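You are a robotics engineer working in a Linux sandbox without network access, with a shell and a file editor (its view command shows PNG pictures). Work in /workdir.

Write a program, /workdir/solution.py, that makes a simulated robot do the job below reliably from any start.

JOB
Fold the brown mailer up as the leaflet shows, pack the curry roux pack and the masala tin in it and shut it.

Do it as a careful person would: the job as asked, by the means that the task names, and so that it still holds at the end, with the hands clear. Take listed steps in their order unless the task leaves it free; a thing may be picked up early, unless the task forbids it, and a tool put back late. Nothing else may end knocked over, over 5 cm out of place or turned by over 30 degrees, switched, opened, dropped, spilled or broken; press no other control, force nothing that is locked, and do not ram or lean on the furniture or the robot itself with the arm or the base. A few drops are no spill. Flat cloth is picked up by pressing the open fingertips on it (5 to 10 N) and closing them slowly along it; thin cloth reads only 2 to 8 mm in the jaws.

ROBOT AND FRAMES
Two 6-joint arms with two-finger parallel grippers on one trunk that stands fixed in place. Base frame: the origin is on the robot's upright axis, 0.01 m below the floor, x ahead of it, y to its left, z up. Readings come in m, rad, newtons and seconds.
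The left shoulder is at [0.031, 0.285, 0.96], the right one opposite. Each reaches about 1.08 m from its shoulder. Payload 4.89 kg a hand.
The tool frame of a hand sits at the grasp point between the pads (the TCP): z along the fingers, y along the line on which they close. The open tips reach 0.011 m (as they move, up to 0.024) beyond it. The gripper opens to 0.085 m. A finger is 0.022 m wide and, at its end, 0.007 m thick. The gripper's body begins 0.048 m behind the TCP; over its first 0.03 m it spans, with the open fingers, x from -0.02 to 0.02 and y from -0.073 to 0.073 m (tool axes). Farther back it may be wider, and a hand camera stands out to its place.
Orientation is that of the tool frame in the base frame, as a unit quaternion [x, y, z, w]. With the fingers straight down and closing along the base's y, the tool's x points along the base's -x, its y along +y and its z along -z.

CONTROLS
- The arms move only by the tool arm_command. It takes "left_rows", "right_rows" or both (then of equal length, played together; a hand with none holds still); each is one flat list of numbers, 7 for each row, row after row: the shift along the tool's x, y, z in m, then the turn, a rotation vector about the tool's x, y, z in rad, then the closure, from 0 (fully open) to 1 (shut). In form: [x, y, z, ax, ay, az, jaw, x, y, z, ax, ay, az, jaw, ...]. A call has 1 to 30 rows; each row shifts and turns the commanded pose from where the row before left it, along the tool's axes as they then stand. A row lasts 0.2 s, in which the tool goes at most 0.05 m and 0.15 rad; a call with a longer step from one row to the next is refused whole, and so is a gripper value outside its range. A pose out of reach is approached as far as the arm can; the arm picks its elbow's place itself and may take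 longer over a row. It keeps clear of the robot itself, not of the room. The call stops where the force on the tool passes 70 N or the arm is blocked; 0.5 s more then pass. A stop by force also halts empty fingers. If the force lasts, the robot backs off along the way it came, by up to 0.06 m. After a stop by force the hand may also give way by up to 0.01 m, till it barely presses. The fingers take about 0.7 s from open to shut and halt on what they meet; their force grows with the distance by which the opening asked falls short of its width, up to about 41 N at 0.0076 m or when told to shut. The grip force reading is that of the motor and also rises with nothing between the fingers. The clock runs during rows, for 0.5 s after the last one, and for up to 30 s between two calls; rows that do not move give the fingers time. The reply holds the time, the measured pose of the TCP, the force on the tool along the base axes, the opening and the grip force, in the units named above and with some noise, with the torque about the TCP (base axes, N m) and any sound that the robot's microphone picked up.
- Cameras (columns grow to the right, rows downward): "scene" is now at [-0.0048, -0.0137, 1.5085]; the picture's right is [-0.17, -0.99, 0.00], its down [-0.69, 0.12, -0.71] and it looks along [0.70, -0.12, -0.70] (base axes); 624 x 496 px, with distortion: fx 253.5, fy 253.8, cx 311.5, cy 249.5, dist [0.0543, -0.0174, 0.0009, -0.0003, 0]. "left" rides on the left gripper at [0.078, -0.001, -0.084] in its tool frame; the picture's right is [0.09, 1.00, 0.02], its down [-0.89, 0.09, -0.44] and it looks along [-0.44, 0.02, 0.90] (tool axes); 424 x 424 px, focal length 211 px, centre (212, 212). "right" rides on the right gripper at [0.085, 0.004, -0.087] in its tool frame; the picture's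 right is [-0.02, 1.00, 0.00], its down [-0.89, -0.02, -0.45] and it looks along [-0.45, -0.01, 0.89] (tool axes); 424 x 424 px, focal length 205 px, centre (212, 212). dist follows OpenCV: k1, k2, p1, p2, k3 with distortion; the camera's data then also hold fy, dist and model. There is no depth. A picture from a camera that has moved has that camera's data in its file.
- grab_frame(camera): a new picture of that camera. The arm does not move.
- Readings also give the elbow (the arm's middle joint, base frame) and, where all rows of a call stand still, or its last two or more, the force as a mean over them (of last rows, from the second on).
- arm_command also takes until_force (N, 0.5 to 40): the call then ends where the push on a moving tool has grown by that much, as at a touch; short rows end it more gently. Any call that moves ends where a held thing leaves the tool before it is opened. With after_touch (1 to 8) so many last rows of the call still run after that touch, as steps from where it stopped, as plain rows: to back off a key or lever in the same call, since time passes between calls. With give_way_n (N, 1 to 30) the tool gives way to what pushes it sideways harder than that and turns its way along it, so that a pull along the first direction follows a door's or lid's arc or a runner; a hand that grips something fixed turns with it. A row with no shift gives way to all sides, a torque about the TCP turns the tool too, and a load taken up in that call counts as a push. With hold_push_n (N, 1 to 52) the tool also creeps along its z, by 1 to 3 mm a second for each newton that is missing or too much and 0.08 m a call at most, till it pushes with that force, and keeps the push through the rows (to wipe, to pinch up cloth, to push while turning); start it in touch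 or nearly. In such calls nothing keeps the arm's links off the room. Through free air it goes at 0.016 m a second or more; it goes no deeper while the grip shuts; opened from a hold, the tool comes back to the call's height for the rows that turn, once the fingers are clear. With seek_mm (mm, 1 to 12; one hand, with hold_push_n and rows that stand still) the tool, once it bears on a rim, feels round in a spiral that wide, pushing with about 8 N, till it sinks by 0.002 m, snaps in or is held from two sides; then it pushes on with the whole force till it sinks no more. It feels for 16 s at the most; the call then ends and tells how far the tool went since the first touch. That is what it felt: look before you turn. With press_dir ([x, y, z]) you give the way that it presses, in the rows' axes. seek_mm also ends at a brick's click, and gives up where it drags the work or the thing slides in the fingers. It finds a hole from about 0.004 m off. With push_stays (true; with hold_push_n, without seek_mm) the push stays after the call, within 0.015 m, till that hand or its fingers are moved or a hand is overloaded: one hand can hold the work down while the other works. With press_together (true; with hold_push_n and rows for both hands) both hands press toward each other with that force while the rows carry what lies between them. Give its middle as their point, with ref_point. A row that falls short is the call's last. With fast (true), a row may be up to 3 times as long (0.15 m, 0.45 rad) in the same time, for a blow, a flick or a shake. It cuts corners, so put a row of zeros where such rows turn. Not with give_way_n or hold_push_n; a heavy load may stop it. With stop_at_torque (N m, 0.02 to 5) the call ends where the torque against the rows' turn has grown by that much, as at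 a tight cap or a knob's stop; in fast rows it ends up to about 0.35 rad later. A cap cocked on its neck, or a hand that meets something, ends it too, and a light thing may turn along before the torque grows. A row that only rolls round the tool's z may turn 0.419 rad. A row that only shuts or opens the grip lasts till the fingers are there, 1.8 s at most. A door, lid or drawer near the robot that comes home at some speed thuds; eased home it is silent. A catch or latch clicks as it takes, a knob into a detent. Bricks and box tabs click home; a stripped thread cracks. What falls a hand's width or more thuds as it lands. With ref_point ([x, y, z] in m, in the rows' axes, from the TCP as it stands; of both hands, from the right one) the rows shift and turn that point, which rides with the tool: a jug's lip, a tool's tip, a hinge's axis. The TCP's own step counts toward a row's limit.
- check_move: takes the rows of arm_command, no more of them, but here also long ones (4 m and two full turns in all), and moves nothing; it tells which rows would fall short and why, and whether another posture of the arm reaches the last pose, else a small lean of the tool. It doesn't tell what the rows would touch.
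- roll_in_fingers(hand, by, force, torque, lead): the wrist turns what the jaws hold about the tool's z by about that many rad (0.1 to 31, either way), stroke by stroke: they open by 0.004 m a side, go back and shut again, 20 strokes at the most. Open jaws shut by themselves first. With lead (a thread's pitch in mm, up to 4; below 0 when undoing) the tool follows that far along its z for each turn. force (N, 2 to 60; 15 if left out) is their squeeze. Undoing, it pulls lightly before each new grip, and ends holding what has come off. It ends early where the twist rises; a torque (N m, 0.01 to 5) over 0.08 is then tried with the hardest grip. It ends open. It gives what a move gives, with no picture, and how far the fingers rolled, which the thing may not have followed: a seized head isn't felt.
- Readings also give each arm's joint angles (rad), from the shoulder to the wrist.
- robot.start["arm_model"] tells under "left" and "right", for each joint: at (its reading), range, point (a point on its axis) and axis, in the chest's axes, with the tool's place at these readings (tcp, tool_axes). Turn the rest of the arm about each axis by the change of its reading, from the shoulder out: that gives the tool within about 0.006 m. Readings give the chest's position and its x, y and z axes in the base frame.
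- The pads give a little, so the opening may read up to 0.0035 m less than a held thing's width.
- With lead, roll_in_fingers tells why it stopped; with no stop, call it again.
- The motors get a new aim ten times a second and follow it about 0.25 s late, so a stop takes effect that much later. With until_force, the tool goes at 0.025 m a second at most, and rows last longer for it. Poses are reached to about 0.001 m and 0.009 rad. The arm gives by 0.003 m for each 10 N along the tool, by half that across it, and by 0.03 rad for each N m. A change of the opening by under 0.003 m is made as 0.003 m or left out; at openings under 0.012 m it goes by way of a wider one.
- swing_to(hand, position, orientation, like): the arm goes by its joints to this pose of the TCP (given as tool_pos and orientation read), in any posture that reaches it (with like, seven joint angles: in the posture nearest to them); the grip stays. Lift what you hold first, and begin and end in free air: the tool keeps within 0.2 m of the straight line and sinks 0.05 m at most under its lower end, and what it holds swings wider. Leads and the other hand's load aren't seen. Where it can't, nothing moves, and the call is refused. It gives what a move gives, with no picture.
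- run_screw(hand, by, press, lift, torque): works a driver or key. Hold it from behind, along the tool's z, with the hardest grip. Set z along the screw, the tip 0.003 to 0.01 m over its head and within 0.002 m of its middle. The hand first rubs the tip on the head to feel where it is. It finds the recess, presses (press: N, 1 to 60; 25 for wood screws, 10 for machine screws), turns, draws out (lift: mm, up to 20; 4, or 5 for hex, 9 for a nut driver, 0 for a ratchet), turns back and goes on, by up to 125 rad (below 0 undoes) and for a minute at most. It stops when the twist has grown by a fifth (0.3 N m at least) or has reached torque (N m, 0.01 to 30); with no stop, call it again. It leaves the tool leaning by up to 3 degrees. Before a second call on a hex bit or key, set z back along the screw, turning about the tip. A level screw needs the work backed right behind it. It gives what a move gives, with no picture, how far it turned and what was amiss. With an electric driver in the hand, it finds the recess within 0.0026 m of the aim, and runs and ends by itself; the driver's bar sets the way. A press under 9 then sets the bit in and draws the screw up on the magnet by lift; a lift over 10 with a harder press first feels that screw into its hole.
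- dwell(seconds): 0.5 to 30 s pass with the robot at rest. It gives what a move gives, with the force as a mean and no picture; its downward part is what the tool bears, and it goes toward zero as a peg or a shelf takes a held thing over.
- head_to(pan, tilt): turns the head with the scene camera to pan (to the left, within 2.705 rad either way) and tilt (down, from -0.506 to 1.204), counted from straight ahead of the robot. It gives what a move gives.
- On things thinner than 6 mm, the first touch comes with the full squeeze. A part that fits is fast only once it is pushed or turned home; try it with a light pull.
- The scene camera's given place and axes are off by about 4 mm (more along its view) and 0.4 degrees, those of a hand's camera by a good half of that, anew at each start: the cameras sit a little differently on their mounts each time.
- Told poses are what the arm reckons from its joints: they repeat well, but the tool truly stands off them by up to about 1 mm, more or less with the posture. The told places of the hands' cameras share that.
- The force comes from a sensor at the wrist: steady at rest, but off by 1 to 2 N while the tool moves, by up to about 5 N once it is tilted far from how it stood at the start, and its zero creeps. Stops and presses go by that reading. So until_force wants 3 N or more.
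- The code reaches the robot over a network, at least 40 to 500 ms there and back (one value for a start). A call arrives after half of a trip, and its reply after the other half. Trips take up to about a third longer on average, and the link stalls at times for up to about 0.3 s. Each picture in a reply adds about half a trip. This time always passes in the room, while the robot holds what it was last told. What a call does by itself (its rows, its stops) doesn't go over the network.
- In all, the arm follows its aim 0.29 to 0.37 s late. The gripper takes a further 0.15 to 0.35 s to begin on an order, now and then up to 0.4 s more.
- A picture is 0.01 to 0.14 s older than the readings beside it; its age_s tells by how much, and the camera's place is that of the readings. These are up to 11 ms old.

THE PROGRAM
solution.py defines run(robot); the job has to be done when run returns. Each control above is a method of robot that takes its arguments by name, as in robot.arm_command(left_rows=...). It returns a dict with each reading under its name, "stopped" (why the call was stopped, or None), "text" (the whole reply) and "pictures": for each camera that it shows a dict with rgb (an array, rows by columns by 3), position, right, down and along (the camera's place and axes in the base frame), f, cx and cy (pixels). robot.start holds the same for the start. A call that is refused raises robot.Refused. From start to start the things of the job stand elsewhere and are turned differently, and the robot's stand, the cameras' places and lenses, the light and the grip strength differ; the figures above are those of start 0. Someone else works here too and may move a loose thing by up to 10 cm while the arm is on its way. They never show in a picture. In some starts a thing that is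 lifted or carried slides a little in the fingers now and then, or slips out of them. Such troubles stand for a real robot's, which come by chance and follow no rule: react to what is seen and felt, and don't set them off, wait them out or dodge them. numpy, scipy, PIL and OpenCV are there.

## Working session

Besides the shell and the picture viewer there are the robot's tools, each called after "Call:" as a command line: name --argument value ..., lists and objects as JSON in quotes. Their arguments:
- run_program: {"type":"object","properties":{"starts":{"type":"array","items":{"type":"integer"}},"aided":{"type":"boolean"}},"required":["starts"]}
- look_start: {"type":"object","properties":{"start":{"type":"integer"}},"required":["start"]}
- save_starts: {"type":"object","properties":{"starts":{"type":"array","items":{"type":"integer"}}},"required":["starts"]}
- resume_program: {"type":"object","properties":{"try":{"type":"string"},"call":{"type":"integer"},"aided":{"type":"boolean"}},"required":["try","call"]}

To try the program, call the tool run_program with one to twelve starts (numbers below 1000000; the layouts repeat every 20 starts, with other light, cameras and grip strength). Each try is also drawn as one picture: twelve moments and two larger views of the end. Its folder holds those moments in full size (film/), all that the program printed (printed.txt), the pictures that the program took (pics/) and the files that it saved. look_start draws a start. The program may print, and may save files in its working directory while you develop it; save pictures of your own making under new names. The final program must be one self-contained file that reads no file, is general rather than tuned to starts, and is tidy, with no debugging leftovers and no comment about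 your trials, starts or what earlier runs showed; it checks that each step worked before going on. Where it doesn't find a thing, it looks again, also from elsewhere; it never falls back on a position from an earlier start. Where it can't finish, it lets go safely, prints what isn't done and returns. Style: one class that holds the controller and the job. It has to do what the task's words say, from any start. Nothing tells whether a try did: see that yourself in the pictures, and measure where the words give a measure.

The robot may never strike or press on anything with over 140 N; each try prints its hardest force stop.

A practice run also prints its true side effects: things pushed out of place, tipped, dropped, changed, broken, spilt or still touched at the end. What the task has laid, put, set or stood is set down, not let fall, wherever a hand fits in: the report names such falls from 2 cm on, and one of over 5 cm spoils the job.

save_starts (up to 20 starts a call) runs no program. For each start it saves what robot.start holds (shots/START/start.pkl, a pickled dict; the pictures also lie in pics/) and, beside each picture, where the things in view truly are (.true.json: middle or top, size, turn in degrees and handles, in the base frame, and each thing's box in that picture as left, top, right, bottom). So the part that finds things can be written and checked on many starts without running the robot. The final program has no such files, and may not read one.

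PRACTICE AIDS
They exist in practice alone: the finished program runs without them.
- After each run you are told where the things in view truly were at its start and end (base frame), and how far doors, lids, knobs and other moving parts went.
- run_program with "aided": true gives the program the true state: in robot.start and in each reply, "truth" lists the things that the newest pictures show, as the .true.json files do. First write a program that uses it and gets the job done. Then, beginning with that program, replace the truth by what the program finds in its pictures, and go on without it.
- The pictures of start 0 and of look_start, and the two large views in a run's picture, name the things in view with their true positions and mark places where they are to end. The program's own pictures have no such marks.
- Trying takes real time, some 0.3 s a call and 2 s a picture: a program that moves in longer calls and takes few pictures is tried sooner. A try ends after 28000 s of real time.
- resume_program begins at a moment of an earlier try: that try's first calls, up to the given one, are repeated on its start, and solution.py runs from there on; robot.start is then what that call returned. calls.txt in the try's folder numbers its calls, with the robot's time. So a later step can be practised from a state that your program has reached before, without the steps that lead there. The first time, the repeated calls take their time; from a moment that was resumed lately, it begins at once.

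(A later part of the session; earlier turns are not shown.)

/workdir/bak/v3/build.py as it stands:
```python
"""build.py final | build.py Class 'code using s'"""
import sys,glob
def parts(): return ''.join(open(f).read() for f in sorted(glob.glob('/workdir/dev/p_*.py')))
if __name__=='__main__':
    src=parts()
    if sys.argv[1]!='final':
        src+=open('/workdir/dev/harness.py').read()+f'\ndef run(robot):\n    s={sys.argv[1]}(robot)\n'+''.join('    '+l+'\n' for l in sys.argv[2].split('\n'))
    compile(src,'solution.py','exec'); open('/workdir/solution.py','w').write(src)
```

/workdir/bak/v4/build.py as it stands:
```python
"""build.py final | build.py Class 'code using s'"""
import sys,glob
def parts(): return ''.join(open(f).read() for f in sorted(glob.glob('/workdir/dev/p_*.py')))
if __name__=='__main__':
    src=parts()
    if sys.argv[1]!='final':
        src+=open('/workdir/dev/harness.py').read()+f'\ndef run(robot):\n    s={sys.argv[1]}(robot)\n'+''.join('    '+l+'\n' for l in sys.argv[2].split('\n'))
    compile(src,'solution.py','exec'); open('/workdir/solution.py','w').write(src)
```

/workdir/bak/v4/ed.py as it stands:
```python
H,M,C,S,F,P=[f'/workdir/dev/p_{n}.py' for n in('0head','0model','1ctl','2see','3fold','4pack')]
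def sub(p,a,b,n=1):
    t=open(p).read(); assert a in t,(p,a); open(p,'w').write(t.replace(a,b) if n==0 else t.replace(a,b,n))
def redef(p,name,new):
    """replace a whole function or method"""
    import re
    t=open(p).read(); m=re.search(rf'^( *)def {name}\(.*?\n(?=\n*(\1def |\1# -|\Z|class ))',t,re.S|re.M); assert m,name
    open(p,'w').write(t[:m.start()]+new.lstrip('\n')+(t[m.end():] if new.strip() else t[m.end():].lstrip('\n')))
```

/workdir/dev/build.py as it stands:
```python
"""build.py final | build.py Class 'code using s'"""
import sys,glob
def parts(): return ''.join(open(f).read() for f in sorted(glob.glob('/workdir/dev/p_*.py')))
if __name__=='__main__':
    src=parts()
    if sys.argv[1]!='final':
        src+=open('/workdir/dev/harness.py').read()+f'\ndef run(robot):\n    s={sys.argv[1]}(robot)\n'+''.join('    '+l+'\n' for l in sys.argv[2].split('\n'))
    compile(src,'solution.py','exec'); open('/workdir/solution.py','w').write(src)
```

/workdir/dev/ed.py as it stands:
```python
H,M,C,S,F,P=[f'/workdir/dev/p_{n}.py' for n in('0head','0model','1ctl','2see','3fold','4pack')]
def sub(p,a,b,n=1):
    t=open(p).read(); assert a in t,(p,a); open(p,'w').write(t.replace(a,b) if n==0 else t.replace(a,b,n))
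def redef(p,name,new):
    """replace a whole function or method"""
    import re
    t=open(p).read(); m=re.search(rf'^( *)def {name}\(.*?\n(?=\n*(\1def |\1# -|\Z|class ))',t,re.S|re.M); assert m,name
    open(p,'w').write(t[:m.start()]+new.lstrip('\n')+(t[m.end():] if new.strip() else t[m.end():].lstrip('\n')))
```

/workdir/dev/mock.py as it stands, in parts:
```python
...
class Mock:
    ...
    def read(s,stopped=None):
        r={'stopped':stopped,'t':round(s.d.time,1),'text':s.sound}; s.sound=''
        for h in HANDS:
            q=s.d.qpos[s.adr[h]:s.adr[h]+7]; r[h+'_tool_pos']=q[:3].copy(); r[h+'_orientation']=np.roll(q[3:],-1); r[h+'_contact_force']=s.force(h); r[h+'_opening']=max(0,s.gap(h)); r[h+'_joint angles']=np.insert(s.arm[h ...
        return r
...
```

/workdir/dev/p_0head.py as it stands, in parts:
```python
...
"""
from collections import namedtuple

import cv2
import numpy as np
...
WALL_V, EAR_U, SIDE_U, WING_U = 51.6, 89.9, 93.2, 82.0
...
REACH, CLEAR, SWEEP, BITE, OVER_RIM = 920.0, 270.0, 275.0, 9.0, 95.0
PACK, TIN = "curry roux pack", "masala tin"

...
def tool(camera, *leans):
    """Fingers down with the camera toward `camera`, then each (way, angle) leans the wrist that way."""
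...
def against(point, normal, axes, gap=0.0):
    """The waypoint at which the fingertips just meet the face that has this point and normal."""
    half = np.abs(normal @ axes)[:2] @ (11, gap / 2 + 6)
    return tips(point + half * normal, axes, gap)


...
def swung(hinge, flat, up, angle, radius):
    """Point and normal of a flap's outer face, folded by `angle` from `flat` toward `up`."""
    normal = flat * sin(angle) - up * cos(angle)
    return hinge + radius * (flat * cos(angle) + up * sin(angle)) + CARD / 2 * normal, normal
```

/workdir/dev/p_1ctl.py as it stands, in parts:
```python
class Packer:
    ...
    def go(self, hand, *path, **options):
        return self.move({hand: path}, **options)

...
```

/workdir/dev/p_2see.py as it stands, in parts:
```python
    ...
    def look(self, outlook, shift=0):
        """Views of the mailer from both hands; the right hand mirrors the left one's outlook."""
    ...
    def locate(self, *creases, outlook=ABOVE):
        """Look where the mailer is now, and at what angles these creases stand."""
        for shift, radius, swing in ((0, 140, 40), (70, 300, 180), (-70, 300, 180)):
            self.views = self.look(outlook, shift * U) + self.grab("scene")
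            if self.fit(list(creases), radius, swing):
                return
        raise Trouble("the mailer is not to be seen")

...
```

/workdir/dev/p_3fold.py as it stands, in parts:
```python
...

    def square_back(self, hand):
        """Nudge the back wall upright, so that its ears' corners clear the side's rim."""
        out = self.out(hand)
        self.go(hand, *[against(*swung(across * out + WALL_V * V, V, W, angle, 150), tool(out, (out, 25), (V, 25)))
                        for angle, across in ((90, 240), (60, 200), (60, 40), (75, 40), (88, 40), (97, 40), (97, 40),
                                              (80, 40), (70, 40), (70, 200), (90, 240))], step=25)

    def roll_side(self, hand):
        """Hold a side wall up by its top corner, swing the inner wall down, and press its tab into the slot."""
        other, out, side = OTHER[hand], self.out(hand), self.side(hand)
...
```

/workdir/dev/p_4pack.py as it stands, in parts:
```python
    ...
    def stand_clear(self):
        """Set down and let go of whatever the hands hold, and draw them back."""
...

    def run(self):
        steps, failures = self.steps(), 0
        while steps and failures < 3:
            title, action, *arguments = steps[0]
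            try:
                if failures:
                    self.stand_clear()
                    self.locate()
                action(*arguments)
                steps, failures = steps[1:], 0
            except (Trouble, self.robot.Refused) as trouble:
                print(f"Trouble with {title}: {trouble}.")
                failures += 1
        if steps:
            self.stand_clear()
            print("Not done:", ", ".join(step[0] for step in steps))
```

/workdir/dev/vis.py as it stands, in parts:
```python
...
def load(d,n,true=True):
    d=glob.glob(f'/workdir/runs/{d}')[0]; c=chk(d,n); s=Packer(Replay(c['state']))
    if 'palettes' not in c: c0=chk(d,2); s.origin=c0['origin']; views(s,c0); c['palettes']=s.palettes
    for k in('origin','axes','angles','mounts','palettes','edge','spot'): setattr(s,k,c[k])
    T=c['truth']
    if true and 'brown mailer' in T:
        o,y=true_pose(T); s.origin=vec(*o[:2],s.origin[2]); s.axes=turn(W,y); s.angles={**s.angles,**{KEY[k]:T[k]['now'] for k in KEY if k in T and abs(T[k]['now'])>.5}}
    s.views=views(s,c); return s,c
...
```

```bash
cd /workdir && grep -h -A3 "square_back" runs/0[34]*/log.txt | grep -v "^--" | cut -c1-110 | sed -E 's/ +/ /g' | head -40; cat dev/vis.py
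```

```text
 watch 431.4 square_back 3 B:89 lbe:88 #11 r[-1. -1. 2.]g0
 watch 435.0 roll_side 25 lw:31 LO:70 B:79 #12 r[-4. 1. -1.]g0 bro[-1. -0. 4. -0. 1.]
 watch 439.0 roll_side 26 LI:17 LT:63 LO:90 lbe:95 lw:12 B:76 #13 r[ 1. -1. 2.]g0 bro[-1. 1. 2. -0. 0.]
 watch 442.5 roll_side 27 LT:30 LI:6 LO:47 #14 r[1. 1. 1.]g0
 watch 755.8 square_back 3 B:92 #13 r[-0. 1. 1.]g0
 watch 759.0 roll_side 28 #14 r[-0. 1. 0.]g0
 watch 763.1 roll_side 29 LT:-26 LI:-2 LO:81 F:93 RO:4 #15 r[-5. 0. -4.]g0 bro[ 1. -2. 11. -1. 5.]
 watch 765.9 roll_side 30 LT:-3 LI:3 LO:91 B:84 lbe:99 #16 r[-15. 4. 2.]g0 bro[ 2. -3. 9. -0. 4.]
 watch 753.2 square_back 3 B:92 #13 r[0. 1. 0.]g0
 watch 756.1 roll_side 30 #14 r[0. 1. 0.]g0
 watch 760.3 roll_side 34 LT:14 LI:1 LO:91 B:83 #15 r[-3. 1. -1.]g0 bro[ 1. -3. 3. -0. 0.]
 watch 762.4 roll_side 35 LT:39 LI:4 lfe:107 #16 r[-5. 3. 4.]g0
 watch 850.0 square_back 3 B:91 #42 l[ 1. -0. -0.]g0
 watch 852.8 roll_side 30 #43 l[-1. -0. 1.]g0
 watch 857.0 roll_side 34 RO:88 #44 l[0. 0. 1.]g0
 watch 859.0 roll_side 35 RT:54 #45 l[2. 0. 4.]g0
"""offline vision test bed"""
import sys,pickle,glob,time; sys.path.insert(0,'/workdir/dev')
import build
exec(compile(build.parts(),'parts','exec')); np.set_printoptions(precision=1,suppress=True,linewidth=220)
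class Replay:
    def __init__(s,state): s.start=state
    def grab_frame(s,camera): return {'pictures':s.pics}
def chk(d,n): return pickle.load(open(f'{d}/chk_{n:03d}.pkl','rb'))
def views(s,c): s.robot.pics=c['pics']; return s.grab(*c['pics'])
def draw(s,v,k=2,tint=None):
    im=np.clip(v.rgb*130/np.median(v.rgb[:200]),0,255) if not tint else np.dstack([127+127*v.tints[tint]]*3)
    im=cv2.resize(im[:,:,::-1].astype(np.uint8),None,fx=k,fy=k,interpolation=cv2.INTER_CUBIC); P=posed(s.origin,s.axes,s.angles)
    for n,p in PANELS.items(): cv2.polylines(im,[np.int32(16*((project(v,p.corners@P[n][0].T+P[n][1])+.5)*k-.5))],True,(255,0,0),1,16,4)
    for q in outline(v,P,2.5)[2]: cv2.circle(im,tuple(np.int32((q+.5)*k)),1,(0,255,0),-1)
    return im
def mont(ims,cols,name='a'):
    h,w=ims[0].shape[:2]; ims=[cv2.resize(i,(w,h)) for i in ims]; ims+=[0*ims[0]]*(-len(ims)%cols); cv2.imwrite(f'/workdir/pics/{name}.png',np.vstack([np.hstack(ims[k:k+cols]) for k in range(0,len(ims),cols)]))
def true_pose(T):
    P={'brown mailer':(0,0),'front wall':(0,-51.6),'back wall':(0,51.6),'left outer wall':(-93.2,0),'right outer wall':(93.2,0)}
    for n,sg in(('left',-1),('right',1)):
        if n+' outer wall' in T: P[n+' wall top']=((93.2+63*cos(T[n+' outer wall']['now']))*sg,0)
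    P={k:v for k,v in P.items() if k in T}
    a=np.array([complex(*P[k]) for k in P]); b=np.array([complex(*T[k].get('pivot',T[k]['centre'])[:2])*1000 for k in P])
    z=np.sum((b-b.mean())*np.conj(a-a.mean())); z/=abs(z); c=b.mean()-z*a.mean()
    return np.array([c.real,c.imag,T['brown mailer']['foot_top_z'][0]*1000]),np.degrees(np.angle(z))
KEY={'front wall':'front','back wall':'back','lid':'lid','tuck flap':'tuck'}
for n_,g_ in(('left',-1),('right',1)): KEY.update({f'{n_} {a}':(b,g_) for a,b in(('front ear',)*2,('back ear',)*2,('outer wall','outer'),('wall top','rim'),('inner wall','inner'),('lid wing','wing'))})
def load(d,n,true=True):
    d=glob.glob(f'/workdir/runs/{d}')[0]; c=chk(d,n); s=Packer(Replay(c['state']))
    if 'palettes' not in c: c0=chk(d,2); s.origin=c0['origin']; views(s,c0); c['palettes']=s.palettes
    for k in('origin','axes','angles','mounts','palettes','edge','spot'): setattr(s,k,c[k])
    T=c['truth']
    if true and 'brown mailer' in T:
        o,y=true_pose(T); s.origin=vec(*o[:2],s.origin[2]); s.axes=turn(W,y); s.angles={**s.angles,**{KEY[k]:T[k]['now'] for k in KEY if k in T and abs(T[k]['now'])>.5}}
    s.views=views(s,c); return s,c
def crop(s,v,tint=None,size=300,lines=True):
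    k=3 if v.camera=='scene' else 2; im=draw(s,v,k,tint) if lines else cv2.resize(np.clip(v.rgb*130/np.median(v.rgb[:200]),0,255)[:,:,::-1].astype(np.uint8),None,fx=k,fy=k,interpolation=cv2.INTER_CUBIC); P=posed(s.origin,s.axes,s.angles)
    q=np.vstack([project(v,p.corners@P[n][0].T+P[n][1]) for n,p in PANELS.items()])*k; m=(q.min(0)+q.max(0))/2; r=int(np.ptp(q,axis=0).max()*1.15)
    return cv2.resize(cv2.getRectSubPix(im,(r,r),tuple(map(float,m))),(size,size),interpolation=cv2.INTER_AREA)
def shot(f):
    import json; j=json.load(open(f[:-4]+'.json')); j['rgb']=cv2.imread(f)[:,:,::-1]; return j
```

```bash
cd /workdir && cat > /tmp/b.py <<'EOF'
exec(open('/workdir/dev/vis.py').read())
for d in sorted(glob.glob('/workdir/runs/03[1-9]*')):
    out=[]
    for f in sorted(glob.glob(d+'/chk_*')):
        c=pickle.load(open(f,'rb')); T=c['truth']
        if c['tag']=='loc' and T.get('back wall',{}).get('now',0)>30: out.append(f"{T['back wall']['now']:.0f}/{T.get('front wall',{}).get('now',0):.0f}")
    if out: print(d[-12:],*out[:6])
EOF
python3 /tmp/b.py
```

```text
/031_start14 89/0 72/90 73/0 89/90 89/90 90/90
s/031_start2 89/0 74/0 76/89 90/89 89/90 90/90
/033_start37 89/0 77/89 76/89 89/89 89/90 90/90
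/033_start38 88/84 73/0 71/0 78/90 78/90 88/90
/035_start37 89/0
/036_start38 79/89
037_start103 91/0 75/90 73/0 88/90 91/90 90/90
037_start107 89/0 75/0 72/0 90/89 91/90 91/90
037_start114 89/0 73/90 74/90 90/90 91/90 91/90
037_start118 89/0 73/0 77/90 89/90 91/90 91/90
039_start100 88/0 76/0 73/0 89/90 91/90 91/90
039_start101 89/0 75/0 72/90 90/89 91/90 90/90
039_start105 92/0 77/0 77/0 75/0 75/0 75/90
039_start111 89/85 74/0 76/90 89/90 91/90 91/90
039_start113 91/0 74/0 73/90 91/90 91/90 91/90
039_start119 90/82 76/88 73/89 90/88 91/90 91/90
```

```bash
cd /workdir && cat > /tmp/e.py <<'EOF'
exec(open('dev/ed.py').read())
redef(F,'square_back','''
    def square_back(self, hand):
        """Nudge the back wall almost upright, so that both its ear and the lid's wing clear the side's panels."""
        out = self.out(hand)
        axes = tool(out, (out, 25), (V, 25))
        path = [against(*swung(across * out + WALL_V * V, V, W, angle, 150), axes)
                for angle, across in ((90, 240), (60, 200), (60, 40), (72, 40), (82, 40), (91, 40))]
        self.go(hand, *path, *path[::-1], step=25)
''')
redef(P,'run','''
    def run(self):
        """Take the steps in their order; one that goes wrong is begun anew after a new look."""
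        steps, failures = self.steps(), 0
        while steps and failures < TRIES:
            title, action, *arguments = steps[0]
            try:
                if failures and self.edge:
                    self.locate()
                action(*arguments)
                steps, failures = steps[1:], 0
            except (Trouble, self.robot.Refused) as trouble:
                print(f"Trouble with {title}: {trouble}.")
                failures += 1
                with suppress(Trouble, self.robot.Refused):
                    self.stand_clear()
        if steps:
            print("Not done:", ", ".join(step[0] for step in steps))
''')
sub(H,'from collections import namedtuple\n','from collections import namedtuple\nfrom contextlib import suppress\n')
sub(H,'PACK, TIN = "curry','TRIES = 4\nPACK, TIN = "curry')
EOF
python3 /tmp/e.py; tail -c 300 dev/p_4pack.py; python3 dev/build.py Seen 's.run()'; cat dev/r.py
```

```text
bot.Refused) as trouble:
                print(f"Trouble with {title}: {trouble}.")
                failures += 1
                with suppress(Trouble, self.robot.Refused):
                    self.stand_clear()
        if steps:
            print("Not done:", ", ".join(step[0] for step in steps))
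"""r.py run : compact report of each start's log"""
import sys,glob,re,collections
for d in sorted(glob.glob(f'/workdir/runs/{sys.argv[1]}*')):
    out=[]; seen=set(); n=0; E=0
    for l in open(d+'/log.txt'):
        l=re.sub(r' +',' ',l.strip()).replace('[ ','[').replace('. ',' ').replace('.]',']')
        if l.startswith('=='):
            w=l.split(); out.append(f"|{w[-4]}@{float(w[-3]):.0f}"+(f" F{w[-1]}" if int(w[-1])>30 else '')); seen=set()
        elif 'TROUBLE' in l or l.startswith(('packed','watch','grip')): out.append(l[:130])
        elif 'TEXT' in l:
            for x in eval(l[l.index('['):]):
                k=x[:45] if 'leant' in x or 'heard' in x else x[:24]
                if k not in seen and not x.startswith('hardest'): out.append(f"{k}@{l.split()[1]}".replace('heard: ','').replace(' hand out of reach',' OOR')); seen.add(k)
        elif ' loc ' in l:
            m=re.search(r'err \[(\S+) (\S+) (\S+?) ?\] (\S+)',l); e=max(abs(float(m[k])) for k in(1,2,4)) if m else 0; w=l.split()
            cr=[c for c in re.findall(r'\w+=\S+',l) if not re.match('[LR][TI]=',c) and not re.match(r'[lr][fb]e=\S+/(-\d+|90)$',c)]
            if e>2 or int(w[3])<150 or 'MENDED' in l: out.append(f'#{w[1]} n{w[3]} '+(m[0] if m else '')+' MENDED'*('MENDED' in l))
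            out+=cr
        elif ' gain ' in l and int(l.split()[-1])>300: out.append('gain')
    print(d.split('/')[-1],*out)
```

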